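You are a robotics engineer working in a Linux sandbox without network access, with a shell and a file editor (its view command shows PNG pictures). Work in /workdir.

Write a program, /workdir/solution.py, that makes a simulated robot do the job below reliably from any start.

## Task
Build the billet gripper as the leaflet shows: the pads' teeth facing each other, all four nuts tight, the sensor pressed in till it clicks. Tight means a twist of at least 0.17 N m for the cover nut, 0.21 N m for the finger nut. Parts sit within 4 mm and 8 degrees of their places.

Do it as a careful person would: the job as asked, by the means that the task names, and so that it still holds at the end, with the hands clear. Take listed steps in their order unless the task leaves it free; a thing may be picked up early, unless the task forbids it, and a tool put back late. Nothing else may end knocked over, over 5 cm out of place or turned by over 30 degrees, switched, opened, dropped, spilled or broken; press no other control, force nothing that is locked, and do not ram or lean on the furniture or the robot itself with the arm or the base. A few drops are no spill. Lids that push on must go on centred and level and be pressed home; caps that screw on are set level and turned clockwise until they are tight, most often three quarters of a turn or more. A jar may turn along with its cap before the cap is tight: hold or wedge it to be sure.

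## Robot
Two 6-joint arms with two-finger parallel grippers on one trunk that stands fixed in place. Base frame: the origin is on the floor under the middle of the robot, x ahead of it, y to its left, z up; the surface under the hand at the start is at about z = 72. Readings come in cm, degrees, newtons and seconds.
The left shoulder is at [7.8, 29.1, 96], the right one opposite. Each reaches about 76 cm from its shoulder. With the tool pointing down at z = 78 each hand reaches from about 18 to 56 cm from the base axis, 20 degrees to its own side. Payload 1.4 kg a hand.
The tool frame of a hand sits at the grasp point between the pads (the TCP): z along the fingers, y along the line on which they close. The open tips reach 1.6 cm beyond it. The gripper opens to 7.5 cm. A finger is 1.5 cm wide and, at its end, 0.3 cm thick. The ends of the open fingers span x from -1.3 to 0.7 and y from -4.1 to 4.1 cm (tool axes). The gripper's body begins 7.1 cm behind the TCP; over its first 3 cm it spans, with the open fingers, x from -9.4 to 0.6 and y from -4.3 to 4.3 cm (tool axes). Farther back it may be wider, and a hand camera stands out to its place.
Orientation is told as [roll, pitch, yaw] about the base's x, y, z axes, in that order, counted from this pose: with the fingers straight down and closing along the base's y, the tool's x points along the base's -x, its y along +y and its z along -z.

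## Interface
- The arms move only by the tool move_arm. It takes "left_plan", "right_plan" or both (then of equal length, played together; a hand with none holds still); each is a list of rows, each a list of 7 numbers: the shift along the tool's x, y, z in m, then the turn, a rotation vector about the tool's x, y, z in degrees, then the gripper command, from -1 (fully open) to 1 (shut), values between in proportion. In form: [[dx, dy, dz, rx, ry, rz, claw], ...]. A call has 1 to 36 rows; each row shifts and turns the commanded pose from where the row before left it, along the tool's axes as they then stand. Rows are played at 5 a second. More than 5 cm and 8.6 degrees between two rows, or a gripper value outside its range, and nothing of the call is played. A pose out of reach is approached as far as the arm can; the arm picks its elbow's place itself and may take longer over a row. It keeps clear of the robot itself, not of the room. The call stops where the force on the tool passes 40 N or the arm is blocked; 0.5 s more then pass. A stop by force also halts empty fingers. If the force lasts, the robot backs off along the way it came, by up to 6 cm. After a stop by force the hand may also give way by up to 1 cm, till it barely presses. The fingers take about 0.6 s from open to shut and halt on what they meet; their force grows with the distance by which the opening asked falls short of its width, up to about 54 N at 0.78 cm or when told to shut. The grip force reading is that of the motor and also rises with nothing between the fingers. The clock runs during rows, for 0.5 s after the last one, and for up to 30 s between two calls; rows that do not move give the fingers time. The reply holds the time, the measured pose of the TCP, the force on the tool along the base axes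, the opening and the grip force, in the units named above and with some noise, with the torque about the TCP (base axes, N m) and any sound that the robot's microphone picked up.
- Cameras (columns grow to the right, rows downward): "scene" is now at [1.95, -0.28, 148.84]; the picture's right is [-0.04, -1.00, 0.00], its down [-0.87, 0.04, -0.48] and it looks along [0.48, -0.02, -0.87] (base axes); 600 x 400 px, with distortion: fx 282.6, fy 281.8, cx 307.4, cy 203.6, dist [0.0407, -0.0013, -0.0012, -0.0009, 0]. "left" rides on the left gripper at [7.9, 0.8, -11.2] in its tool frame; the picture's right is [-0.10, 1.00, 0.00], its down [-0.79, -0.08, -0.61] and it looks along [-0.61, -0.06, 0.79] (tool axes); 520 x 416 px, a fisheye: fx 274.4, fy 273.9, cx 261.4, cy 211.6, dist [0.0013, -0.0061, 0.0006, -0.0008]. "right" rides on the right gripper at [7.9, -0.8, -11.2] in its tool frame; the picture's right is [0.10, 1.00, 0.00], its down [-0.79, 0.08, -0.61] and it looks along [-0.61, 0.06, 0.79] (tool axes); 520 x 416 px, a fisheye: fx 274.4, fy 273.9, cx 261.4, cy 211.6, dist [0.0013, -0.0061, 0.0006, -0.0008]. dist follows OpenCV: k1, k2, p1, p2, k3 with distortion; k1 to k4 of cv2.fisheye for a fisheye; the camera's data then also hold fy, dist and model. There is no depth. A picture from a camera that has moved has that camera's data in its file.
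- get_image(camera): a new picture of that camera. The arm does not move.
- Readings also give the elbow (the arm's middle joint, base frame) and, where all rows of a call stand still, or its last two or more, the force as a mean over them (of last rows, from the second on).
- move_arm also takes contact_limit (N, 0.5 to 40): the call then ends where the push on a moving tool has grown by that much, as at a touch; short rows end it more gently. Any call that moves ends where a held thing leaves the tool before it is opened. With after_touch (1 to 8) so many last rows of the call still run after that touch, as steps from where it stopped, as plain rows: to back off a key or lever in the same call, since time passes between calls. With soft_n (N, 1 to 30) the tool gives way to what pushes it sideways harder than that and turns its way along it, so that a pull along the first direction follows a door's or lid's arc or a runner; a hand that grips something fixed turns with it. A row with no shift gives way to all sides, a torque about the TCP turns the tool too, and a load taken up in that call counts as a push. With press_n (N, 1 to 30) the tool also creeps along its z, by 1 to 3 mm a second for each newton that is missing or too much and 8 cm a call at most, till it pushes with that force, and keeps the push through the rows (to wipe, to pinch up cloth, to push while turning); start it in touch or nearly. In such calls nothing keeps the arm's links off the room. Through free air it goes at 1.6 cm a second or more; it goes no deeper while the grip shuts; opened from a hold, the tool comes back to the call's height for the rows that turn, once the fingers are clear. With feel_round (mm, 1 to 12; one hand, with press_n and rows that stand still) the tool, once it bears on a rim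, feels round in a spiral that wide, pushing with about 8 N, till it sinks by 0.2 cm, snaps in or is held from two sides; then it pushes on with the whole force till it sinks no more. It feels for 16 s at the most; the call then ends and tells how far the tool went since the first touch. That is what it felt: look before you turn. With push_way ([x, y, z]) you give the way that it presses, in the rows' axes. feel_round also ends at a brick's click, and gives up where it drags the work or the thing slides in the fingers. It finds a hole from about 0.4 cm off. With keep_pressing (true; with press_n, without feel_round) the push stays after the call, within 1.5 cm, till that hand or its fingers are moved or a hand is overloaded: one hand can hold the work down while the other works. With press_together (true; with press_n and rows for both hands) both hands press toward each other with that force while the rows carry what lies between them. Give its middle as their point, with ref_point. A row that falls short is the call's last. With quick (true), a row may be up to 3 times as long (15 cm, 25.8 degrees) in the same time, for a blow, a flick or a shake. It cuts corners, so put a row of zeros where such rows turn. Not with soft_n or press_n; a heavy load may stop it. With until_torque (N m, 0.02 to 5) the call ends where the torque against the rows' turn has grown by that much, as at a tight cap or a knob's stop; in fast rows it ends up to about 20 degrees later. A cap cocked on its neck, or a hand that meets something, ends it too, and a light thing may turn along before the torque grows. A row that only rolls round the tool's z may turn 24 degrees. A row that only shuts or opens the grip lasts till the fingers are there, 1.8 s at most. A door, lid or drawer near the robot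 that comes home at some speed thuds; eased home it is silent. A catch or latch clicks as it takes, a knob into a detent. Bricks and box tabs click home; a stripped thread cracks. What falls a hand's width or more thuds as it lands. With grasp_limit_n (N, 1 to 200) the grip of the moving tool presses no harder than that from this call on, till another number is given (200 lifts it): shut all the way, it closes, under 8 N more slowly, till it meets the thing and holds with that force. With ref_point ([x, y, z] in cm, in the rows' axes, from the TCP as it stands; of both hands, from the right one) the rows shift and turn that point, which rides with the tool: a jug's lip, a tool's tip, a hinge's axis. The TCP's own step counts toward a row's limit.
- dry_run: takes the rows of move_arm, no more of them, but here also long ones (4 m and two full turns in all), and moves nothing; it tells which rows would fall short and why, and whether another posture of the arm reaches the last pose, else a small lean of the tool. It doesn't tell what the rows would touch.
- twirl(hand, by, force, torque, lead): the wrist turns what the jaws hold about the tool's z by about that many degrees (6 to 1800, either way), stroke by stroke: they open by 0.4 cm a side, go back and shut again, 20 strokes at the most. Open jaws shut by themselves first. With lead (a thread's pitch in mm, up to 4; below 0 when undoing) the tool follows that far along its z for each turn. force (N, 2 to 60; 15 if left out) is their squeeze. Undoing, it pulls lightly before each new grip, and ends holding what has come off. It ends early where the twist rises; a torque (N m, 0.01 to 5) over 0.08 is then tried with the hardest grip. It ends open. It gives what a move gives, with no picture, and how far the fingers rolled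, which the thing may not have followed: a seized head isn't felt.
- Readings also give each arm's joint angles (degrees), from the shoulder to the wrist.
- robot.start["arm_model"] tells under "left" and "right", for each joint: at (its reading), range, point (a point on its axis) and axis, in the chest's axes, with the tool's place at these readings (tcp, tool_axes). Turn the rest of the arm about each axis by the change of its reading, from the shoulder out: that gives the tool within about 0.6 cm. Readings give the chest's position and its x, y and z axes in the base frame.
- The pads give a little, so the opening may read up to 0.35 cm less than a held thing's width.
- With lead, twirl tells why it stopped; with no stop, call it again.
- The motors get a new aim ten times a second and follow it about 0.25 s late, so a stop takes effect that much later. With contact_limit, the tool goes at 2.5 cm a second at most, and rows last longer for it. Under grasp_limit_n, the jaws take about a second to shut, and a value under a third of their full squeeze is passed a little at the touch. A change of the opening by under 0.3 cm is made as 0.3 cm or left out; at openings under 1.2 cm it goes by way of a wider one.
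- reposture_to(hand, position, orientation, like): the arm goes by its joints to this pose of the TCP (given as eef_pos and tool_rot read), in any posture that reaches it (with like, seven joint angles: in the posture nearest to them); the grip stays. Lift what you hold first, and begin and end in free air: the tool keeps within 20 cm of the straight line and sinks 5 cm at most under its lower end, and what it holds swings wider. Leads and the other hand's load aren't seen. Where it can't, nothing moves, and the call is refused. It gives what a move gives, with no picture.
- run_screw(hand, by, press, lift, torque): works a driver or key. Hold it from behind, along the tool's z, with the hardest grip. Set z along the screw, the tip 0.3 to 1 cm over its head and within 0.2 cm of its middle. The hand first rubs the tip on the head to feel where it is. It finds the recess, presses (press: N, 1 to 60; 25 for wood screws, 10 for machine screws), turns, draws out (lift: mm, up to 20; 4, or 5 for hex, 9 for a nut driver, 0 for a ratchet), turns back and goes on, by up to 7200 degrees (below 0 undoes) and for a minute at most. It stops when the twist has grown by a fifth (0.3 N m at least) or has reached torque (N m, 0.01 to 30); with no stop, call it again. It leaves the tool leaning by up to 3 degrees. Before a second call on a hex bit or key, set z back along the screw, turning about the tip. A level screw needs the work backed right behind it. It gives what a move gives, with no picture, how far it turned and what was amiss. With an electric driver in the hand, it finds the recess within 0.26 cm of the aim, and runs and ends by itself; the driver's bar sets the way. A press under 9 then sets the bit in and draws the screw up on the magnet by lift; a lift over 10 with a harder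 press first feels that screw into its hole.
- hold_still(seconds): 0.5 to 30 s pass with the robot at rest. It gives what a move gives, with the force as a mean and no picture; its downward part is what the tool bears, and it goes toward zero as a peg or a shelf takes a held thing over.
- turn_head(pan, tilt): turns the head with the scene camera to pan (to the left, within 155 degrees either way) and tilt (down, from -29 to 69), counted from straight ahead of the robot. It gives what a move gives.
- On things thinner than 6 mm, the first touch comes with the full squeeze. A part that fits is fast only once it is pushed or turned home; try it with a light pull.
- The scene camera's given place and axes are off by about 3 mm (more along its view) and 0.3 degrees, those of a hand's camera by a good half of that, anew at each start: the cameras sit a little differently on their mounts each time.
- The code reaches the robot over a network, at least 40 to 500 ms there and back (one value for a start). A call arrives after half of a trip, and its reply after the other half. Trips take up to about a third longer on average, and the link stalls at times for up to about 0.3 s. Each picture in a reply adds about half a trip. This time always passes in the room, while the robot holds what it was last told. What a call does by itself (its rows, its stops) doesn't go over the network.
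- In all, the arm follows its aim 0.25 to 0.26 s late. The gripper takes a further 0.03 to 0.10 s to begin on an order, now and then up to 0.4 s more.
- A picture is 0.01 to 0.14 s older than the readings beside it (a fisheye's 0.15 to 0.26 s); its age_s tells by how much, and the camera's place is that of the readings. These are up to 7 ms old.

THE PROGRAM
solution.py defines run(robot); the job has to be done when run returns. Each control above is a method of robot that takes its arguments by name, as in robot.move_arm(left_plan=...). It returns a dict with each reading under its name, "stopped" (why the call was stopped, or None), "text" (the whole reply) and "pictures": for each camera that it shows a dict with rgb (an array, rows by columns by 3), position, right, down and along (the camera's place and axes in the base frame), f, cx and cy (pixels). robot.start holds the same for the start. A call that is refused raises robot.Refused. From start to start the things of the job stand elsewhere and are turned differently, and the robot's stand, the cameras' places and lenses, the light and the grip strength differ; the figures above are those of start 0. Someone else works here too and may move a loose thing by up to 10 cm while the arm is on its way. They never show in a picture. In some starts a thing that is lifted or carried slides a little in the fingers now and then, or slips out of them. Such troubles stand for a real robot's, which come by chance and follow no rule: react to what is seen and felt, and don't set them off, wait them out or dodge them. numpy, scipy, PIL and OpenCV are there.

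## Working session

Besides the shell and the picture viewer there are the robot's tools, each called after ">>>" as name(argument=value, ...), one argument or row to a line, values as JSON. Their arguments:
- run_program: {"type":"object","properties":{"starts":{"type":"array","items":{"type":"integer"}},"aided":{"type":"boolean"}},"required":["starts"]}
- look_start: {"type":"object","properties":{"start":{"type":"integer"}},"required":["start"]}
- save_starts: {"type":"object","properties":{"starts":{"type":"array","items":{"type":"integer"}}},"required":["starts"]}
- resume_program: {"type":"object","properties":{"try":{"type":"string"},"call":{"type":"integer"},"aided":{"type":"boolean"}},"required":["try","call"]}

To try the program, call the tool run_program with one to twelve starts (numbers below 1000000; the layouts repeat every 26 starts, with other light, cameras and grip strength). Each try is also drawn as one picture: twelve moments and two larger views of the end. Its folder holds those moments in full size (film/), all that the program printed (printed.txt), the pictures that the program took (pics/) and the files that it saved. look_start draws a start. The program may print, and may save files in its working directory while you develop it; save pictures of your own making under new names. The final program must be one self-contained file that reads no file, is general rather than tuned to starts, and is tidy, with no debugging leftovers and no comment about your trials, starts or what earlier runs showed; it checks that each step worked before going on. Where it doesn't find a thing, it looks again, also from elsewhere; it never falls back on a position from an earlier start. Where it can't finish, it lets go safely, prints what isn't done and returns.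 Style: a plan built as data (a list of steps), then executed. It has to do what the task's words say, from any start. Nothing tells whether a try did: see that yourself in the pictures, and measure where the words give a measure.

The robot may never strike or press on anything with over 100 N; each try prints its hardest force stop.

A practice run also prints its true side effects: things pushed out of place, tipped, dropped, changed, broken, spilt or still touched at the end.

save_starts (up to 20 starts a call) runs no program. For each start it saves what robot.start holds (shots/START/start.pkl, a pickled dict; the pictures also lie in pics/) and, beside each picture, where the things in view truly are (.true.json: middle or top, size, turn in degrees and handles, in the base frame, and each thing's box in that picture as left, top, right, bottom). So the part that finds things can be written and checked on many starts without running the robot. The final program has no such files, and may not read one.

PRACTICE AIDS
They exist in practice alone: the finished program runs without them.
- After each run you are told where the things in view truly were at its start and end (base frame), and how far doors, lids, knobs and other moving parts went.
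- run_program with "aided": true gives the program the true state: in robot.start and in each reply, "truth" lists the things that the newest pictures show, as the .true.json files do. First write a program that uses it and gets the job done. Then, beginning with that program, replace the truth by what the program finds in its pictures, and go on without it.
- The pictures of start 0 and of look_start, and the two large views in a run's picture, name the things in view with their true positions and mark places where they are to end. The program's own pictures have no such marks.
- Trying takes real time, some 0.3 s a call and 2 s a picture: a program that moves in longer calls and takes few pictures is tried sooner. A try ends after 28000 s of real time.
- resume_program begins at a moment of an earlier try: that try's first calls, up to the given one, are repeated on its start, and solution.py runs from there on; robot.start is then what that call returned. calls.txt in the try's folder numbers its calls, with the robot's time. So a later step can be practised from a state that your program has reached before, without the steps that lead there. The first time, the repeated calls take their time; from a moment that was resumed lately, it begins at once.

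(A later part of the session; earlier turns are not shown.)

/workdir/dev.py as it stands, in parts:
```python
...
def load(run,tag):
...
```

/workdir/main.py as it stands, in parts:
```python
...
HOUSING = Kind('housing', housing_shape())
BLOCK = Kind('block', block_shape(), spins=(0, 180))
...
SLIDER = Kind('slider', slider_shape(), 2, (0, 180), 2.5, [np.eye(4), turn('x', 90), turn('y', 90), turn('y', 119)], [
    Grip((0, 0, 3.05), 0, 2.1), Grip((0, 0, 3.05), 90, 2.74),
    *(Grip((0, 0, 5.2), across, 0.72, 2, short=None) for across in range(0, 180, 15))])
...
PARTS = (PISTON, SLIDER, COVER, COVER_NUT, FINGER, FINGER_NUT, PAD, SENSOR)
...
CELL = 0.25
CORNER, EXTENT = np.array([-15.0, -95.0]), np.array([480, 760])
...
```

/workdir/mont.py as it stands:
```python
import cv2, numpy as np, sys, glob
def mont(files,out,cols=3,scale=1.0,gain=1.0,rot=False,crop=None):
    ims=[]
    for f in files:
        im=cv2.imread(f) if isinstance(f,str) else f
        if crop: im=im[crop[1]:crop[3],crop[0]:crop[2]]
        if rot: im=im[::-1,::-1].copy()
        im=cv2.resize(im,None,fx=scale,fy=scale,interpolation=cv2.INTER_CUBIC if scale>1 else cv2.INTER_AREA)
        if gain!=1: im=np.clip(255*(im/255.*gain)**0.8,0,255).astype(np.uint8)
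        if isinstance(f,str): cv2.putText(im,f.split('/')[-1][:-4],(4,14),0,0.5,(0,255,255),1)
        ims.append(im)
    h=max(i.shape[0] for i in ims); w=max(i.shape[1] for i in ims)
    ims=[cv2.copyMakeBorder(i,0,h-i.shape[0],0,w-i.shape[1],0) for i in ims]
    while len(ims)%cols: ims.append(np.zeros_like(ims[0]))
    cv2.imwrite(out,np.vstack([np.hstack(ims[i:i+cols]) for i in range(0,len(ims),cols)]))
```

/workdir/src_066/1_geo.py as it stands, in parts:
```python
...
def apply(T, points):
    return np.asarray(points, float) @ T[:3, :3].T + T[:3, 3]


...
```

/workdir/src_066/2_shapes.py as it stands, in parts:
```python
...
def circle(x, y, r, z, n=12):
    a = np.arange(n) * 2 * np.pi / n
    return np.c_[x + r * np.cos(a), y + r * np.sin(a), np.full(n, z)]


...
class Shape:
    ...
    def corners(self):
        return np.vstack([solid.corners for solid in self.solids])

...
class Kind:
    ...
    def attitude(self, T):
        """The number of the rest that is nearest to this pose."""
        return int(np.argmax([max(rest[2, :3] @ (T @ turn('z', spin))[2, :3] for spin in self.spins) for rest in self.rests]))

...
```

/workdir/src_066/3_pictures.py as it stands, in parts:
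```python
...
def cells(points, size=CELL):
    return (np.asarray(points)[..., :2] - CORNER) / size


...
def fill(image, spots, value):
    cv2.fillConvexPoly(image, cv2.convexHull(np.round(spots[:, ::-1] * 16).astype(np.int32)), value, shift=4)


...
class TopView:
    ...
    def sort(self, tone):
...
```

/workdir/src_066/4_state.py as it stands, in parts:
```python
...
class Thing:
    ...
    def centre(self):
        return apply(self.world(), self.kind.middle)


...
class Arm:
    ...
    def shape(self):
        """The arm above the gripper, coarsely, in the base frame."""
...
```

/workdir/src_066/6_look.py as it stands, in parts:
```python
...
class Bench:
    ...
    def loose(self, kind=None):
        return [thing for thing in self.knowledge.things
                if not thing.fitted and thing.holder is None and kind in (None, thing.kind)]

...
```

```bash
cd /workdir && cat dev.py | head -150; cat devsol.py; cat t34.py; head -n 30 runs/067_start42/log.txt | cut -c1-200
```

```text
"""development helpers: tracing, drawing, state saving"""
import sys,pickle,time,os,traceback
import main
from main import *
np.set_printoptions(precision=2,suppress=True,linewidth=220)
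class Spy:
    def __init__(s,robot): s._r=robot; s.calls=0; s.start=robot.start; s.Refused=robot.Refused; s.truth=None; s.npic=0; s.time=0
    def __getattr__(s,n):
        if n.startswith('_'): raise AttributeError(n)
        f=getattr(s._r,n)
        def g(**k):
            r=f(**k); s.calls+=1; s.npic+=n=='get_image'; s.time=r.get('time',s.time)
            if r.get("truth"): s.truth=r["truth"]
            extra=[l for l in r['text'].split('\n') if not l.startswith(('left','right','chest','head','time','stops so'))]
            if extra and n!='get_image': print('   #%d %s: %s'%(s.calls,n,extra))
            return r
        return g
TRUE={'piston':'piston','slider':'slider','cover':'plate','cover nut':'cover nut','finger':'gripper finger','finger nut':'finger nut','pad':'pad','sensor':'sensor'}
ROUTE=[]; QUIET=set(); SPY=[None]; SAVE=[True]
def overlay(picture,items,size=420,gain=1.4):
    a=np.clip(255*(picture.rgb[:,:,::-1]/255.*gain)**0.8,0,255).astype(np.uint8)
    U=np.vstack([picture.outline(sh,T,o)[1] for sh,T,o in items]+[np.zeros((0,2))]); h,w=a.shape[:2]
    c=(max(0,int(U[:,0].min())-14),max(0,int(U[:,1].min())-14),min(w,int(U[:,0].max())+14),min(h,int(U[:,1].max())+14)) if len(U) else (0,0,w,h)
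    k=size/max(c[2]-c[0],c[3]-c[1]); a=cv2.resize(a[c[1]:c[3],c[0]:c[2]],None,fx=k,fy=k,interpolation=cv2.INTER_CUBIC)
    for u in (U-c[:2]+.5)*k-.5: cv2.circle(a,(int(u[0]*16),int(u[1]*16)),13,(0,0,255),-1,cv2.LINE_AA,4)
    return a[::-1,::-1].copy() if picture.fisheye else a
def trace(what,*a):
    c=SPY[0].calls if SPY[0] else 0
    if what=='measure':
        picture,thing,fit,blur,surprise=a
        if SPY[0] and picture.arm:
            with open('meas.pkl','ab') as f: pickle.dump(dict(c=c,arm=picture.arm.name,q=picture.arm.q,cmd=picture.arm.command,mount=picture.arm.mount,kind=thing.kind.name,held=thing.holder and thing.holder.name,T=fit.pose,told=fit.told,quality=fit.quality,npic=SPY[0].npic),f)
        if thing.kind.name not in QUIET or surprise>3.5 or fit.quality<.55: print('  #%d %s sees %s%s q%.2f n%d blur %.1f surprise %.1f'%(c,picture.arm.name[0] if picture.arm else 'head',thing.kind.name,'(held)' if thing.holder else '',fit.quality,fit.amount,blur,surprise))
        if SAVE[0]:
            os.makedirs('m',exist_ok=True); im=overlay(picture,[(thing.kind.shape,fit.pose,thing)]); cv2.putText(im,'%d q%.2f'%(c,fit.quality),(3,14),0,.5,(0,255,255),1); cv2.imwrite('m/%04d_%s.jpg'%(c,thing.kind.name.replace(' ','')),im)
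    elif what=='route': ROUTE.append(a[0]); del ROUTE[:-18]
    elif what=='trouble': save(a[0],'t%d'%c); traceback.print_exc(limit=-4,file=sys.stdout) if 'free way' in str(sys.exc_info()[1]) else 0
    elif what=='done':
        save(a[0],str(a[1]))
        if a[1]==0: stock(a[0])
        else: tru(a[0],TRUE[STEPS[a[1]-1].kind.name])
    else: print('#%d'%c,what,*[np.round(x,2) if isinstance(x,(float,np.floating)) else x for x in a])
main.trace=trace
def spy(robot): SPY[0]=Spy(robot); return SPY[0]
KINDS={k.name:k for k in PARTS+(HOUSING,BLOCK)}
class P(pickle.Pickler):
    def persistent_id(s,o):
        if isinstance(o,Kind): return o.name
        if isinstance(o,Spy): return 'robot'
        if isinstance(o,Step): return '#'+o.name
class U(pickle.Unpickler):
    def persistent_load(s,i): return SPY[0] if i=='robot' else next(s for s in STEPS if s.name==i[1:]) if i[0]=='#' else KINDS[i]
def save(b,tag):
    with open('state_%s.pkl'%tag,'wb') as f: P(f).dump((b,SPY[0].calls))
    print('== saved',tag,'at call',SPY[0].calls,'time',SPY[0].time,'real %.0f'%(time.time()-T0))
def load(run,tag):
    b,c=U(open('/workdir/runs/%s/state_%s.pkl'%(run,tag),'rb')).load()
    if SPY[0]: SPY[0].calls=c
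    K=b.knowledge
    if len(K.errors)<K.SIZE:
        ix=np.r_[0:30,36:66,72:K.SIZE]; e=np.zeros(K.SIZE); e[ix]=K.errors; D=np.zeros((K.SIZE,K.SIZE)); D[np.ix_(ix,ix)]=K.doubt; K.errors,K.doubt=e,D
        b.arms[0].slot=slice(0,36); b.arms[1].slot=slice(36,72)
        for t in K.things: t.slot=slice(t.slot.start+12,t.slot.stop+12)
    b.knowledge.arms=b.arms; b.__class__=Builder
    for a in b.arms: a.barred=getattr(a,'barred',[]); a.backlash=getattr(a,'backlash',np.zeros(6)); a.rest=aim((22,54*a.side,99),55*a.side,0)
    if not hasattr(b,'paper'): b.paper=np.zeros(EXTENT,bool)
    b.last_seen=getattr(b,'last_seen',{}); b.refuted=getattr(b,'refuted',[]); b.upset=getattr(b,'upset',set())
    for t in b.knowledge.things: t.missed=getattr(t,'missed',[])
    for s in STEPS:
        if s.name in b.built: b.built[s.name].step=s
    return b
def fresh(robot):
    b=Builder(robot); b.survey(); b.built['housing']=b.housing; stock(b)
    for a in b.arms: b.calibrate(a); b.park(a)
    print(b.housing.pose[:3,3],heading(b.housing.pose),[b.knowledge.errors[a.slot][[0,1,2,3,4,5,24,25,26]] for a in b.arms])
    return b
def tru(b,name):
    for t in SPY[0].truth or []:
        if name in t['name']: print('   TRUE',t['name'],t['centre'],t['yaw'],t['tilt'])
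def heading(T,k=0): return np.arctan2(T[1,k],T[0,k])/RAD
def stock(b):
    print('stock:','; '.join('%s %.2f %s %.0f'%(t.kind.name,t.score,t.centre().round(1),heading(t.world(),2*(t.kind is SENSOR))) for t in b.knowledge.things))
T0=time.time()

def meas(run):
    out=[]
    with open('/workdir/runs/%s/meas.pkl'%run,'rb') as f:
        while True:
            try: out.append(pickle.load(f))
            except EOFError: return out

_play=Arm.play; LOUD=[False]
def play(self,*c,**k):
    c0,q0=self.command.copy(),self.q.copy(); r=_play(self,*c,**k)
    with open('play.pkl','ab') as f: pickle.dump(dict(c=SPY[0].calls,arm=self.name,c0=c0,q0=q0,c1=self.command.copy(),q1=self.q.copy(),n=len(c),k=k,load=self.load and self.load.kind.name,force=self.reply[self.name+'_force'],torque=self.reply[self.name+'_torque'],opening=self.opening),f)
    if LOUD[0]: print('   #%d dc'%SPY[0].calls,self.command-c0,'dq',self.q-q0,'lag',self.command-self.q)
    return r
Arm.play=play
def plays(run):
    out=[]
    with open('/workdir/runs/%s/play.pkl'%run,'rb') as f:
        while True:
            try: out.append(pickle.load(f))
            except EOFError: return out
_follow=Arm.follow
def follow(self,*r,**k):
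    a=r[-2] if len(r)>1 else self.q; res=_follow(self,*r,**k)
    if r:
      with open('follow.pkl','ab') as f: pickle.dump(dict(c=SPY[0].calls,arm=self.name,a=a,b=r[-1],q=self.q,cmd=self.command,k=k,load=self.load and self.load.kind.name,com=None if self.load is None else apply(self.load.pose,self.load.kind.middle),by=sys._getframe(1).f_code.co_name+'/'+sys._getframe(2).f_code.co_name),f)
    return res
Arm.follow=follow
def logs(run,name):
    out=[]
    try:
      with open('/workdir/runs/%s/%s.pkl'%(run,name),'rb') as f:
        while True: out.append(pickle.load(f))
    except (EOFError,FileNotFoundError): return out
def snap(b,a,name,point=None,r=70,k=4):
    p=b.picture(a); im=np.clip(255*(p.rgb[:,:,::-1]/255.*1.4)**0.75,0,255).astype(np.uint8)
    if point is not None:
        u=p.project(apply(inverse(b.camera(p)),point)); im=cv2.resize(cv2.getRectSubPix(im,(2*r,2*r),(float(u[0]),float(u[1]))),None,fx=k,fy=k,interpolation=cv2.INTER_CUBIC)
    cv2.imwrite('s_%s.png'%name,im[::-1,::-1] if a else im)

def go(robot,run=None,k=0,upto=13):
    robot=spy(robot); QUIET.update(KINDS)
    if run is None: return main.run(robot)
    b=load(run,str(k))
    if k==0: persist(b,lambda:b.clear_for(STEPS))
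    for i in range(k,upto):
        persist(b,lambda:STEPS[i].action(b,STEPS[i])); trace('done',b,i+1)
    if upto==13: b.finish()
    return b

NM={'wedge piston':PISTON,'cover plate':COVER,'jaw slider':SLIDER,'gripper finger':FINGER,'toothed pad':PAD,'cover nut':COVER_NUT,'finger nut':FINGER_NUT,'jaw sensor':SENSOR}
def verdict():
    r=SPY[0]; r.get_image(camera='scene'); T=r.truth or []
    c=[t for t in T if t['name']=='cover plate']
    if not c: return 'no cover seen'
    h=min((shift(*c[0]['centre'][:2],72)@turn('z',a) for a in (0,-45,45)),key=lambda h:abs((heading(h)+90-c[0]['yaw']+90)%180-90)); out=[]
    for s in STEPS:
        p=apply(h@place_in_housing(s),s.kind.middle); o=[np.array(t['centre'])-p for t in T if NM.get(t['name']) is s.kind]
        d=min(o,key=np.linalg.norm) if o else None
        if d is None or np.linalg.norm(d)>.22: out.append('%s %s'%(s.name,'unseen' if d is None else d.round(1)))
    return '; '.join(out)
def full(robot,*a,**k):
    import resource
    keep=sys.stdout; sys.stdout=open('log.txt','w',buffering=1)
    try: go(robot,*a,**k); v=verdict()
    except Exception: traceback.print_exc(file=sys.stdout); v='CRASH '+traceback.format_exc()[-300:]
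    sys.stdout.close(); sys.stdout=keep
import sys; sys.path.insert(0,"/workdir")
from dev import *
def run(robot): full(robot)
from dev import *
main.trace=lambda *a:None
def ps(b,t):
    ways=[way for length in (3,5,8) for way in circle(0,0,length,0,18) if b.top[tuple(np.clip(cells(t.centre()+way*(1+3/length)),0,EXTENT-1).astype(int))]]
    t0=time.time(); p=plan_shove(t,ways,b.arms,b.obstacles(t),b.obstacles())
    print(t.kind.name,apply(inverse(b.housing.pose),t.centre()),'%.1fs'%(time.time()-t0),p and (p[0].name,apply(p[1],(0,0,1.6))-t.centre(),p[2],p[0].joints_at(p[1]).round(),round(np.arccos(-p[1][2,2])/RAD)))
for run,tag in (('061_start32','12'),('053_start6','12')):
    b=load(run,tag); ps(b,b.spares(SENSOR)[0])
b=load('061_start20','11'); ps(b,b.spares(PAD)[0])
rng=np.random.default_rng(0)
for run in ('061_start2','061_start3'):
  for k in (5,9,11,12):
    b=load(run,str(k)); step=STEPS[k]; kind=step.kind; t=b.spares(kind)[0]; H=b.housing.pose; n=0
    ob=b.obstacles(t); G=grasps(kind); low=Obstacles([b.housing],[],b.table())
    while n<2:
        p=rng.uniform((-12,-18),(11,18)); T=H@shift(*p); T=shift(*T[:2,3],b.table())@turn('z',rng.uniform(0,360))@kind.rests[0]
        pts=apply(T,kind.shape.corners()); h=pts[:,2]-low.above(pts,0)-b.table()
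        if h.max()>1: continue
        t.pose=shift(z=h.max())@T
        if not np.isfinite(min(site_costs(kind,[t.pose],a,G,ob,2.5)[0].min() for a in b.arms)): n+=1; ps(b,t)
== saved 0 at call 44 time 103.0 real 76
stock: housing 1.00 [ 52.9 -32.9  76.3] -45; finger nut 0.86 [ 47.9 -52.8  72.7] 0; pad 0.85 [ 41.5 -58.1  72.7] -69; cover 0.85 [ 74.7 -12.1  72.4] 9; piston 0.84 [ 52.  -16.5  75.3] 0; cover nut 0.8
#47 carry piston right -0.7 final Grip(point=(0, 0, 5.4), across=0, width=1.1, cost=0, skew=0, short=0, endwise=False) 15.02 15.0
#54 pick miss [ 0.07  0.04  0.18 -0.45 -0.28  0.07]
#55 closed 1.1 1.1
#58 hover [-0.13 -0.11  5.11 -0.2   0.07  0.15]
#59 watch [True] [-0.15 -0.11  5.09 -0.17  0.09  0.08]
   #60 dry_run: ['every row is in reach']
   #61 dry_run: ['every row is in reach']
   #62 dry_run: ['every row is in reach']
   #63 dry_run: ['every row is in reach']
   #64 dry_run: ['every row is in reach']
   #65 dry_run: ['every row is in reach']
   #66 dry_run: ['every row is in reach']
   #67 dry_run: ['every row is in reach']
#70 watch [True, True] [-0.3  -0.17  5.27 -0.18  0.2  -0.01]
   #71 dry_run: ['every row is in reach']
#74 watch [True, True] [-0.43 -0.08  4.05  0.1   0.71  0.01]
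#77 poise [0.09 0.09]
#84 tap [0. 0.] [0.03 0.04 0.1 ] [ 0.3  -0.05 -0.03] [-0.09 -0.02  2.83  0.31  0.9  -0.03]
#85 down [-0.03 -0.03  1.26  0.17  0.01 -0.01]
#86 down [-0.02 -0.02  0.07  0.17 -0.13  0.  ]
Done: piston.
== saved 1 at call 90 time 180.5 real 167
   TRUE wedge piston [52.9, -33.1, 78.2] 128.0 0
   #91 dry_run: ['every row is in reach']
   #92 dry_run: ['every row is in reach']
   #93 dry_run: ['every row is in reach']
   #94 dry_run: ['every row is in reach']
#98 carry slider right 0.91 final Grip(point=(0, 0, 3.05), across=90, width=2.74, cost=0, skew=0, short=0, endwise=False) 20.0 20.0
```

```bash
cd /workdir && cat > t35.py <<'E'
from dev import *
main.trace=lambda *a:None
for tag in ('0','2','t135','t142','t214','t235'):
    b=load('067_start42',tag)
    print(tag,[(t.kind.name,t.centre().round(1),round(t.score,2),t.verified,t.kind.attitude(t.pose)) for t in b.loose() if t.kind in(SLIDER,BLOCK)])
b=load('067_start42','t235')
im=np.zeros((*EXTENT,3),np.uint8); im[b.allowed]=(80,80,80); im[b.top]=(160,160,160); im[b.paper]=(255,255,255)
for t in b.knowledge.things:
    m=np.zeros(EXTENT,np.uint8); fill(m,cells(apply(t.pose,t.kind.shape.corners())),1); im[m>0]=(0,0,255) if t.kind is SLIDER else (0,200,0)
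i,j=cells(np.array([17.2,-57.7,72])).astype(int); cv2.circle(im,(int(j),int(i)),12,(255,0,0),2)
cv2.imwrite('v.png',im[::-1,::-1]); print(EXTENT,CORNER,CELL)
E
python t35.py; grep -h -i "slider" runs/067_start42/printed.txt | cut -c1-400 | head; ls -d runs/*_start16 runs/*_start42
```

```text
0 [('slider', array([ 59.2, -41.9,  74.7]), np.float64(0.62), False, 0), ('block', array([ 26.3, -53.1,  73. ]), np.float64(0.56), False, 0)]
2 [('block', array([ 26.6, -53.4,  73. ]), np.float64(0.57), False, 0), ('slider', array([ 80.3, -40.8,  74.7]), np.float64(0.51), False, 0)]
t135 [('block', array([ 26.6, -53.4,  73. ]), np.float64(0.57), False, 0), ('slider', array([ 81.2, -40.8,  74.4]), np.float64(0.33), np.False_, 2)]
t142 [('block', array([ 26.6, -53.4,  73. ]), np.float64(0.58), False, 0), ('slider', array([ 83.8, -41.5,  74.7]), np.float64(0.37), np.False_, 0)]
t214 [('block', array([ 26.6, -53.4,  73. ]), np.float64(0.58), False, 0), ('slider', array([ 17.4, -28.3,  74.7]), np.float64(0.39), np.True_, 0), ('slider', array([ 15.1, -42.9,  73.6]), np.float64(0.55), np.False_, 3)]
t235 [('block', array([ 26.6, -53.4,  73. ]), np.float64(0.58), False, 0), ('slider', array([ 17.4, -28.3,  74.7]), np.float64(0.39), np.True_, 0), ('slider', array([ 15.1, -42.9,  73.6]), np.float64(0.55), np.False_, 3), ('slider', array([ 15. , -34.8,  73.6]), np.float64(0.5), np.False_, 3)]
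[480 760] [-15. -95.] 0.25
Trouble: no slider is within reach.
Trouble: no slider is within reach.
Trouble: no slider is within reach.
Trouble: no slider is within reach.
Trouble: no slider is within reach.
Trouble: no slider is within reach.
Not done: right slider, cover, left cover nut, right cover nut, left finger, right finger, left finger nut, ri
OFF: piston [-22.3 -20.4   0.1]; left slider [-22.4 -20.5   0.1]; right slider [-16.8 -14.9   0.1]; cover [ 0.   0.  -6.5]; left cover nut [-49.9 -28.7  -7.5]; right cover nut [-27.6 -29.4  -7.5]; left finger [-11.   11.   -7.6]; right finger [-10.1   6.8  -7.6]; left finger nut [-29.7 -43.5  -9.1]; right finger nut [-24.1 -37.9  -9.1]; left pad [-42.  -41.6  -8.1]; right pad [-37.  -36.6  -8.1]; 
runs/046_start16
runs/067_start42
```

View /workdir/v.png

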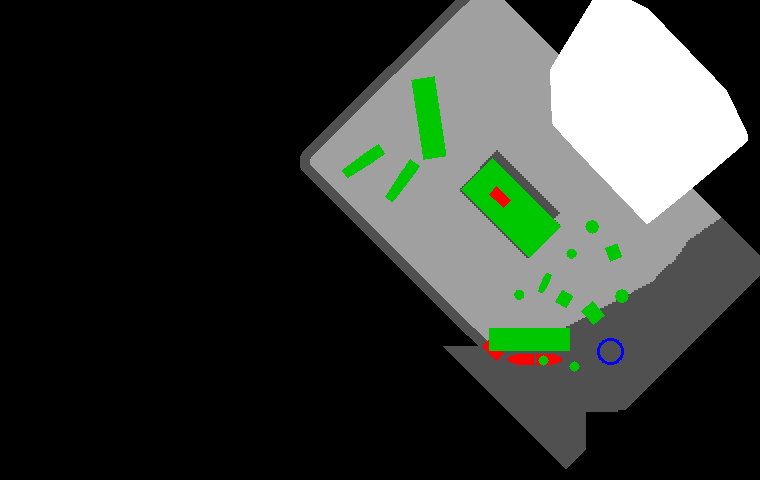

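```bash
cd /workdir && cat > t36.py <<'E'
from dev import *
import glob,collections
main.trace=lambda *a:None
real=collections.defaultdict(list); fake=collections.defaultdict(list); first=collections.defaultdict(list)
for d in sorted(glob.glob('runs/06[1-9]_*')+glob.glob('runs/05[3-7]_*')):
    run=d[5:]
    if not os.path.exists(d+'/state_13.pkl'): continue
    try: b=load(run,'13')
    except Exception as e: print(run,e); continue
    for t in b.knowledge.things:
        if t.fitted and t.kind is not HOUSING: real[t.kind.name].append(t.score)
    if os.path.exists(d+'/state_0.pkl'):
        b=load(run,'0')
        for k in PARTS:
            L=sorted(b.loose(k),key=lambda t:-t.score)
            first[k.name]+=[t.score for t in L[:k.count]]+[0]*max(0,k.count-len(L))
            fake[k.name]+=[t.score for t in L[k.count:]]
for k in real:
    print(k,len(real[k]),'close',np.sort(real[k])[:7],'| first',np.sort(first[k])[:9],'| extra',np.sort(fake[k])[::-1][:7])
E
python t36.py; sed -n '330,400p' src/6_look*; grep -n "class TopView" -A140 src/3_pict*
```

```text
cover 29 close [0.8  0.81 0.81 0.81 0.83 0.83 0.84] | first [0.77 0.79 0.81 0.82 0.83 0.83 0.83 0.83 0.83] | extra [0.49 0.47]
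finger nut 58 close [0.56 0.7  0.81 0.84 0.85 0.86 0.86] | first [0.   0.53 0.66 0.67 0.82 0.82 0.83 0.83 0.83] | extra []
pad 58 close [0.78 0.83 0.84 0.84 0.86 0.87 0.87] | first [0.   0.75 0.76 0.78 0.79 0.8  0.8  0.8  0.8 ] | extra []
piston 29 close [0.78 0.79 0.79 0.81 0.81 0.81 0.82] | first [0.76 0.78 0.78 0.78 0.78 0.78 0.79 0.8  0.81] | extra []
cover nut 58 close [0.53 0.65 0.67 0.68 0.69 0.71 0.72] | first [0.   0.68 0.69 0.69 0.7  0.71 0.71 0.73 0.74] | extra []
slider 58 close [0.55 0.56 0.6  0.62 0.63 0.64 0.65] | first [0.54 0.56 0.56 0.56 0.58 0.58 0.59 0.61 0.62] | extra [0.49 0.47 0.47 0.46 0.46]
finger 58 close [0.78 0.79 0.79 0.8  0.8  0.8  0.81] | first [0.65 0.65 0.66 0.68 0.68 0.69 0.69 0.69 0.69] | extra []
sensor 29 close [0.75 0.76 0.77 0.77 0.77 0.77 0.77] | first [0.59 0.6  0.61 0.61 0.62 0.63 0.63 0.63 0.65] | extra []
            if np.abs(arm.command - arm.q - arm.trail(arm.q, 0)).max() < 4:
                return
            arm.resync()
            trace('lagged', gap(arm.tool(), goal))
            if gap(arm.tool(), goal)[0] < 1.5 or not wait:
                break
        if gap(arm.tool(), goal)[0] > 3:
            if not beside:
                arm.bar(goal)
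            raise Trouble('the %s hand falls short of its goal' % arm.name)

    def park(self, *arms):
        """Takes arms to their rests, the one with the freer way first."""
        arms = [arm for arm in arms if arm.out()]
        if len(arms) > 1:
            arms.sort(key=lambda arm: -self.route(arm, arm.rest)[1])
        for arm in arms:
            self.travel(arm, arm.rest, wait=0, beside=True)
            arm.resync()

    def viewpoints(self, arm, point, distance, margin=3.0):
        """Tool poses from which the hand's camera sees a point from this far, with the cost of each."""
        ahead = (7.9 - 0.37 * distance, 0, 0.93 * distance - 11.2)
        tools = np.array([aim(point, heading, tilt) @ shift(*ahead @ -np.eye(3))
                          for heading in range(-180, 180, 10) for tilt in range(-30, 51, 10)])
        costs = posture_cost(arm, tools, 0)
        costs[self.obstacles().clearance(tools, WIDEST, margin) < margin] = np.inf
        return tools[np.isfinite(costs)], costs[np.isfinite(costs)]

    def calibrate(self, arm):
        """Looks at the housing from several sides, which teaches the filter the arm's errors."""
        point = apply(self.housing.pose, (0, 0, 4))
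        tools, costs = (np.concatenate(parts) for parts in zip(*(self.viewpoints(arm, point, d, 4.0) for d in (22, 28, 34))))
        angles, chosen = arm.joints_at(tools), []
        for _ in range(min(7, len(tools))):
            novelty = np.min([np.linalg.norm((angles - angles[k]) * [1, 1, 1, 1, 1, 0.6], axis=1) for k in chosen] or [0 * costs], 0)
            distance = np.linalg.norm(tools[:, :3, 3] - point, axis=1)
            chosen.append(int(np.argmax(novelty - 6 * costs - 1.5 * distance)))
        seen = 0
        while chosen:
            k = chosen.pop(int(np.argmin([np.abs(angles[k] - arm.q).max() for k in chosen])) if seen else 0)
            if arm.room_at(tools[k]) < 1.5:
                continue
            self.travel(arm, tools[k])
            picture = self.picture(arm)
            if seen < 3:
                self.measure_mount(picture)
            seen += bool(self.measure(picture, self.housing))
        if len(tools) and seen < 3:
            raise Trouble('the %s hand\'s camera does not find the housing' % arm.name)

150:class TopView:
151-    """A picture laid flat on the table's plane and sorted into colours, judged against the table's own."""
152-
153-    def __init__(self, picture, camera, bare=None, centre=None, radius=None):
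154-        self.picture, self.camera = picture, camera
155-        self.low, high = np.zeros(2, int), EXTENT
156-        if centre is not None:
157-            self.low, high = (np.clip(cells(centre) + k * radius / CELL, 0, EXTENT).astype(int) for k in (-1, 1))
158-        self.window = np.s_[self.low[0]:high[0], self.low[1]:high[1]]
159-        self.places = places(self.low, high)
160-        points = apply(inverse(camera), self.places)
161-        coarse = points[::2, ::2]
162-        seen = picture.shows(coarse.reshape(-1, 3)).reshape(coarse.shape[:2]).repeat(2, 0).repeat(2, 1)
163-        self.seen = seen[:points.shape[0], :points.shape[1]].astype(np.float32)
164-        logs = np.log(picture.read(cv2.GaussianBlur(picture.rgb, (0, 0), 0.7), picture.project(points)) + 4)
165-        tone = np.stack([logs[..., 0] - logs[..., 1], logs[..., 1] - logs[..., 2], logs.mean(2)], -1)
166-        self.colours = self.sort(tone - self.table_tone(tone, None if bare is None else bare[self.window]))
167-
168-    def table_tone(self, tone, bare):
169-        """The bare table's colour at each place: known from before, or the commonest warm one in the middle."""
170-        seen = self.seen > 0
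171-        if bare is not None and (seen & bare).sum() > 200:
172-            usual = np.median(tone[seen & bare], axis=0)
173-        else:
174-            rays = self.places - self.camera[:3, 3]
175-            middle = rays @ self.camera[:3, 2] > 0.9 * np.linalg.norm(rays, axis=2)
176-            warm = tone[seen & middle & (tone[..., 0] > -0.08) & (tone[..., 1] > 0.08) & (tone[..., 2] > 3.9)]
177-            warm = warm[::1 + len(warm) // 600] if len(warm) else tone[0]
178-            usual = warm[np.argmax((np.abs(warm[:, None] - warm) < [0.03, 0.03, 0.15]).all(2).sum(1))]
179-        local = usual
180-        for _ in range(2):
181-            plain = (seen & (np.abs(tone - local) < [0.06, 0.06, 0.25]).all(2)).astype(np.float32)[..., None]
182-            sums = cv2.blur(cv2.blur(np.concatenate([tone * plain, plain], 2), (61, 61)), (61, 61))
183-            local = (sums[..., :3] + 0.02 * usual) / (sums[..., 3:] + 0.02)
184-        return local
185-
186-    def sort(self, tone):
187-        red, warm, light = np.moveaxis(tone, -1, 0)
188-        neutral = ramp(warm, -0.07, -0.13) * ramp(warm, -0.42, -0.3) * ramp(red, -0.26, -0.18)
189-        dull = ramp(warm, 0.3, 0.15) * ramp(warm, -0.5, -0.35) * ramp(red, -0.35, -0.2)
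190-        colours = dict(
191-            table=ramp(np.abs(red), 0.12, 0.06) * ramp(np.abs(warm), 0.13, 0.07) * ramp(light, 0.35, 0.2)
192-            * ramp(light, -0.9, -0.6),
193-            yellow=ramp(warm, 0.15, 0.35) * ramp(0.5 * warm - red, -0.04, 0.04) * ramp(red, -0.15, -0.05),
194-            orange=ramp(red, 0.1, 0.25) * ramp(red - 0.4 * warm, 0, 0.08),
195-            green=ramp(red, -0.2, -0.4) * ramp(warm, -0.1, 0.02),
196-            blue=ramp(warm, -0.3, -0.45),
197-            grey=neutral * ramp(light, -0.9, -0.65),
198-            metal=neutral,
199-            dark=dull * ramp(light, -0.4, -0.7),
200-            white=ramp(light, 0.15, 0.3) * dull,
201-            teal=ramp(red, -0.14, -0.2) * ramp(warm, -0.06, -0.12) * ramp(warm, -0.38, -0.3) * ramp(light, -0.3, -0.5))
202-        return {name: (layer * self.seen).astype(np.float32) for name, layer in colours.items()}
203-
204-    def shadow(self, points):
205-        """The cells in which the camera sees these points."""
206-        eye = self.camera[:3, 3]
207-        return cells(eye + (points - eye) * ((eye[2] - TABLE) / np.maximum(eye[2] - points[:, 2:], 2))) - self.low
208-
209-    def cut(self, layer, low, high):
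210-        inner, outer = np.clip(low, 0, layer.shape), np.clip(high, 0, layer.shape)
211-        piece = np.zeros(high - low, np.float32)
212-        if (outer > inner).all():
213-            (a, b), (c, d) = inner - low, outer - low
214-            piece[a:c, b:d] = layer[inner[0]:outer[0], inner[1]:outer[1]]
215-        return piece
216-
217-    def match(self, kind, T, reach):
218-        """Shifts a thing over the table to where the colours fit it best."""
219-        eye = self.camera[:3, 3]
220-        whole = self.shadow(apply(T, kind.shape.corners()))
221-        low, high = np.floor(whole.min(0)).astype(int) - 5, np.ceil(whole.max(0)).astype(int) + 6
222-        if (high - low).max() > 200:
223-            return Find(-1.0, kind, T)
224-        names = [None] + list(self.colours)
225-        paint = np.zeros(high - low, np.uint8)
226-        for solid in sorted(kind.shape.solids, key=lambda s: -np.linalg.norm(apply(T, s.corners.mean(0)) - eye)):
227-            for corners, colour in [(solid.corners, solid.colour)] + (solid.marks if T[2, 2] > 0.5 else []):
228-                fill(paint, self.shadow(apply(T, corners)) - low, 1 + names.index(colour))
229-        body = (paint > 0).astype(np.uint8)
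230-        rim = cv2.dilate(body, disc(4)) > cv2.dilate(body, disc(1))
231-        paint[cv2.erode(body, disc(1)) == 0] = 0
232-
233-        def total(layer, mask):
234-            return cv2.matchTemplate(self.cut(layer, low - reach, high + reach), mask.astype(np.float32), cv2.TM_CCORR)
235-
236-        inside = paint > 1
237-        hits = sum(total(self.colours[names[k - 1]], paint == k) for k in np.unique(paint[inside]))
238-        around = 0.6 * total(self.colours[kind.colour], rim) + 0.4 * total(self.seen - self.colours['table'], rim)
239-        score = hits / (0.6 * total(self.seen, inside) + 0.4 * max(inside.sum(), 1)) \
240-            - (around + 0.3) / (total(self.seen, rim) + 1)
241-        near = score >= score.max() - 0.015
242-        near &= np.hypot(*(np.indices(score.shape).T - np.unravel_index(score.argmax(), score.shape)).T) < 3
243-        move = (np.argwhere(near).mean(0) - reach) * CELL * (1 - kind.size[2] / 2 / (eye[2] - TABLE))
244-        return Find(float(score.max()), kind, shift(*move) @ T)
245-
246-    def seeds(self, kind, allowed, count):
247-        """Places on the table at which a patch of the thing's colour stands out."""
248-        width = np.sort(kind.size[:2])[0] / CELL / 3
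249-        layer = self.colours[kind.colour]
250-        if kind is HOUSING:
251-            layer = cv2.GaussianBlur(layer, (0, 0), width)
252-        blob = cv2.GaussianBlur(layer, (0, 0), width) - cv2.GaussianBlur(layer, (0, 0), 3 * width)
253-        peaks = (blob >= cv2.dilate(blob, disc(int(2 + kind.size[:2].max())))) & (blob > (0.02 if kind is HOUSING else 0.12))
254-        spots = np.argwhere(peaks & allowed)
255-        eye = self.camera[:3, 3]
256-        nearer = 1 - min(kind.size[2], kind.rests[0][2, 3] + kind.size[2]) * 0.4 / (eye[2] - TABLE)
257-        return [np.r_[(eye + (self.places[i, j] - eye) * nearer)[:2], TABLE]
258-                for i, j in spots[np.argsort(-blob[tuple(spots.T)])[:count]]]
259-
260-    def locate(self, kind, seed, rest):
261-        """The best pose near a seed, by colour first and by edges then."""
262-        period, span = kind.period(rest), np.ptp(apply(rest, kind.shape.corners()), axis=0)[:2].max()
263-        headings = range(0, period, 10 if span > 8 else 15) if period else [0]
264-        if kind is HOUSING:
265-            headings = np.arctan2(seed[1], seed[0]) / RAD + np.arange(-80, 81, 10)
266-        finds = [self.match(kind, pose(seed) @ turn('z', a) @ rest, int(5 + span * 1.5)) for a in headings]
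267-        scores = np.array([find.score for find in finds])
268-        peaks = np.flatnonzero((scores >= np.roll(scores, 1)) & (scores >= np.roll(scores, -1))
269-                               & (scores > max(0.15, scores.max() - 0.2)))
270-        results = []
271-        for k in peaks[np.argsort(-scores[peaks])][:4]:
272-            T = finds[k].pose
273-            centre = pose(apply(T, kind.middle))
274-            rough = max((self.match(kind, centre @ turn('z', a) @ inverse(centre) @ T, 3)
275-                         for a in ((0, -3, 3, -6, 6) if period else (0,))), key=lambda find: find.score)
276-            level = adjoint(pose(axes=rough.pose[:3, :3].T))
277-            loose = 0.15 if self.picture.fisheye else 0.02
278-            fit = self.picture.fit(kind.shape, inverse(self.camera) @ rough.pose,
279-                                   level @ spread(0.4, 0.4, loose, 5 * loose, 5 * loose, 8) @ level.T,
280-                                   widths=(4, 2.5, 1.5, 1, 0.7) if self.picture.fisheye else (1, 0.7))
281-            results.append(Find((rough.score + fit.quality) / 2, kind, self.camera @ fit.pose))
282-        return results
283-
284-    def find(self, kinds, allowed=None, upset=()):
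285-        """The things in view, best first, no two in one place. The upset kinds may lie in any of their rests;
286-        one that is upside down shows more edges, and so fainter ones."""
287-        allowed = self.seen > 0 if allowed is None else allowed[self.window]
288-        finds = [find._replace(score=find.score - 0.02 * (k > 0) + 0.04 * (rest[2, 2] < -0.9)) for kind in kinds
289-                 for seed in self.seeds(kind, allowed, 4 + 3 * kind.count)
290-                 for k, rest in enumerate(kind.rests if kind in upset else kind.rests[:1])
```

```bash
cd /workdir && cat src/9_steps*; sed -n '290,310p' src/3_pict*; cat pp.py; grep -n get_image runs/067_start42/calls.txt | tail -n 22 | cut -c1-80
```

```text
# ---------------------------------------------------------------- the plan

def at(x, y, z, heading=0):
    return shift(x, y, z) @ turn('z', heading)


# The seat is counted in the support's frame; `rise` is how far over it the part first meets the work.
Step = namedtuple('Step', 'name action kind support seat rise clamps torque', defaults=(None, 0))
STEPS = [
    Step('piston', Builder.place, PISTON, 'housing', at(0, 0, 2.7), 3.76),
    Step('left slider', Builder.place, SLIDER, 'housing', at(0, 3.98, 4.5, 90), 1.96),
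    Step('right slider', Builder.place, SLIDER, 'housing', at(0, -3.98, 4.5, 90), 1.96),
    Step('cover', Builder.place, COVER, 'housing', at(0, 0, 6.49, 90), 3.1),
    Step('left cover nut', Builder.screw, COVER_NUT, 'housing', at(0, 8.62, 7.5), 1.05, 'cover', 0.17),
    Step('right cover nut', Builder.screw, COVER_NUT, 'housing', at(0, -8.62, 7.5), 1.05, 'cover', 0.17),
    Step('left finger', Builder.place, FINGER, 'left slider', at(0, 3.96, 3.05, 180), 2.55),
    Step('right finger', Builder.place, FINGER, 'right slider', at(0, 3.96, 3.05, 180), 2.55),
    Step('left finger nut', Builder.screw, FINGER_NUT, 'left slider', at(0, 0, 4.55), 1.1, 'left finger', 0.21),
    Step('right finger nut', Builder.screw, FINGER_NUT, 'right slider', at(0, 0, 4.55), 1.1, 'right finger', 0.21),
    Step('left pad', Builder.fit_pad, PAD, 'left finger', at(0.41, -3.695, 0.55, 0), 1.15),
    Step('right pad', Builder.fit_pad, PAD, 'right finger', at(-0.41, -3.695, 0.55, 180), 1.15),
    Step('sensor', Builder.press, SENSOR, 'housing', at(-4.09, -8.22, 4.15), 1.69),
]


def persist(builder, action, tries=6):
    """Does something, and after each mishap tidies up and does it again."""
    for k in range(tries):
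        try:
            if k:
                builder.recover()
            return action()
        except (Trouble, ValueError, builder.robot.Refused) as trouble:
            print('Trouble: %s.' % trouble)
            trace('trouble', builder)
    raise Trouble('gave up after %d tries' % tries)


def run(robot):
    builder, todo = Builder(robot), list(STEPS)
    try:
        persist(builder, builder.get_ready)
        persist(builder, lambda: builder.clear_for(STEPS))
        while todo:
            persist(builder, lambda: todo[0].action(builder, todo[0]))
            print('Done: %s.' % todo.pop(0).name)
            trace('done', builder, len(STEPS) - len(todo))
    except Trouble as trouble:
        print('Not done: %s (%s).' % (', '.join(step.name for step in todo), trouble))
    builder.finish()
                 for k, rest in enumerate(kind.rests if kind in upset else kind.rests[:1])
                 for find in self.locate(kind, seed, rest)]
        kept, taken = [], np.zeros(self.seen.shape, np.uint8)
        for find in sorted(finds, key=lambda find: -find.score):
            mask = np.zeros_like(taken)
            for solid in find.kind.shape.solids:
                fill(mask, self.shadow(apply(find.pose, solid.corners)), 1)
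            mask &= self.colours[find.kind.colour] > 0.5
            if find.score > 0.3 and (mask & taken).sum() < 0.35 * mask.sum():
                kept.append(find)
                taken |= mask
        return kept

import glob,sys
from mont import *
def pics(run,c0,c1):
    f=sorted((x for x in glob.glob('runs/%s/pics/*.png'%run) if not x.split('/')[-1].startswith('000')),key=lambda x:int(x.split('/')[-1].split('_')[0]))
    c=[int(l.split()[0]) for l in open('runs/%s/calls.txt'%run) if 'get_image' in l]
    return [(k,x) for k,x in zip(c[-len(f):],f) if c0<=k<=c1]
if __name__=='__main__':
    p=pics(sys.argv[1],int(sys.argv[2]),int(sys.argv[3])); print([(k,x.split('/')[-1]) for k,x in p])
    mont([x for k,x in p][:12],'v.png',int(sys.argv[4]) if len(sys.argv)>4 else 3,float(sys.argv[5]) if len(sys.argv)>5 else 0.9,1.3,rot=True)
173:173 420.3 s get_image
177:177 440.8 s get_image
181:181 455.5 s get_image
183:183 464.0 s get_image
185:185 474.8 s get_image
187:187 490.8 s get_image
189:189 501.1 s get_image
193:193 505.5 s get_image
197:197 511.1 s get_image
199:199 517.1 s get_image
206:206 529.3 s get_image
208:208 540.5 s get_image
210:210 550.0 s get_image
212:212 555.9 s get_image
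214:214 566.9 s get_image
219:219 579.1 s get_image
221:221 598.6 s get_image
226:226 613.7 s get_image
228:228 632.4 s get_image
233:233 647.9 s get_image
235:235 666.5 s get_image
238:238 678.6 s get_image
```

```bash
cd /workdir && python pp.py 067_start42 206 221 3 0.85
```

```text
[(206, '241_right.png'), (208, '243_right.png'), (210, '246_right.png'), (212, '248_right.png'), (214, '250_right.png'), (219, '256_scene.png'), (221, '258_right.png')]
```

View /workdir/v.png

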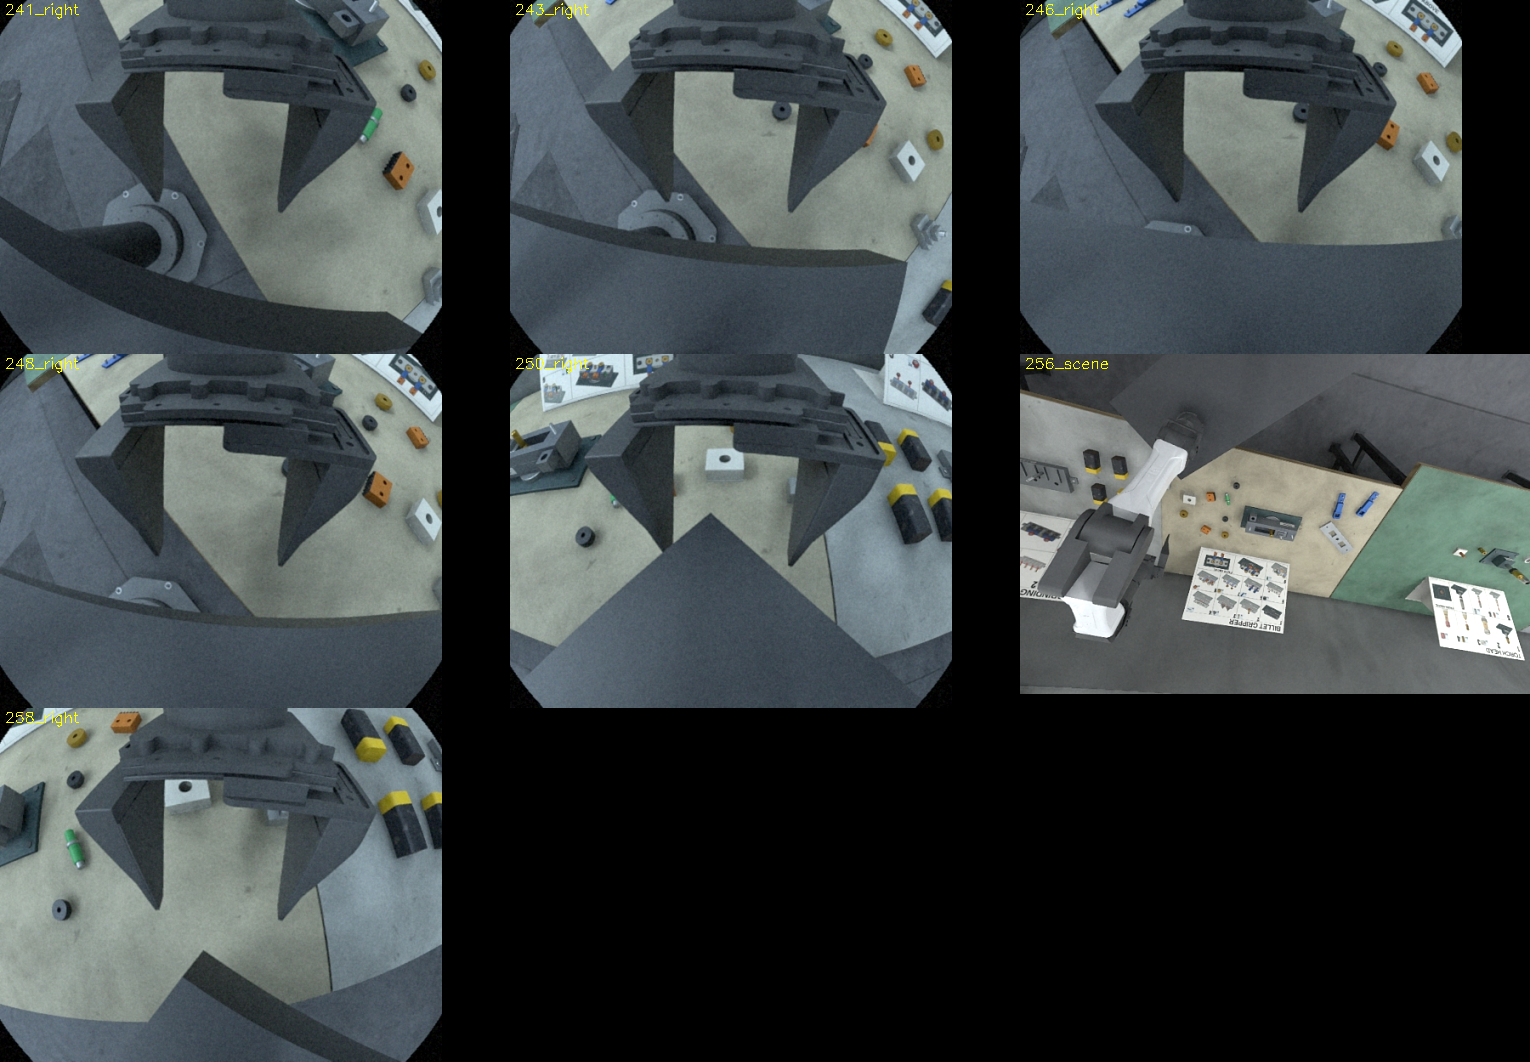

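>>> save_starts(
  starts=[42,16],
)

```text
shots/42: start.pkl, pics/000_scene.true.json, pics/000_right.true.json, pics/000_left.true.json
shots/16: start.pkl, pics/000_scene.true.json, pics/000_right.true.json, pics/000_left.true.json
```

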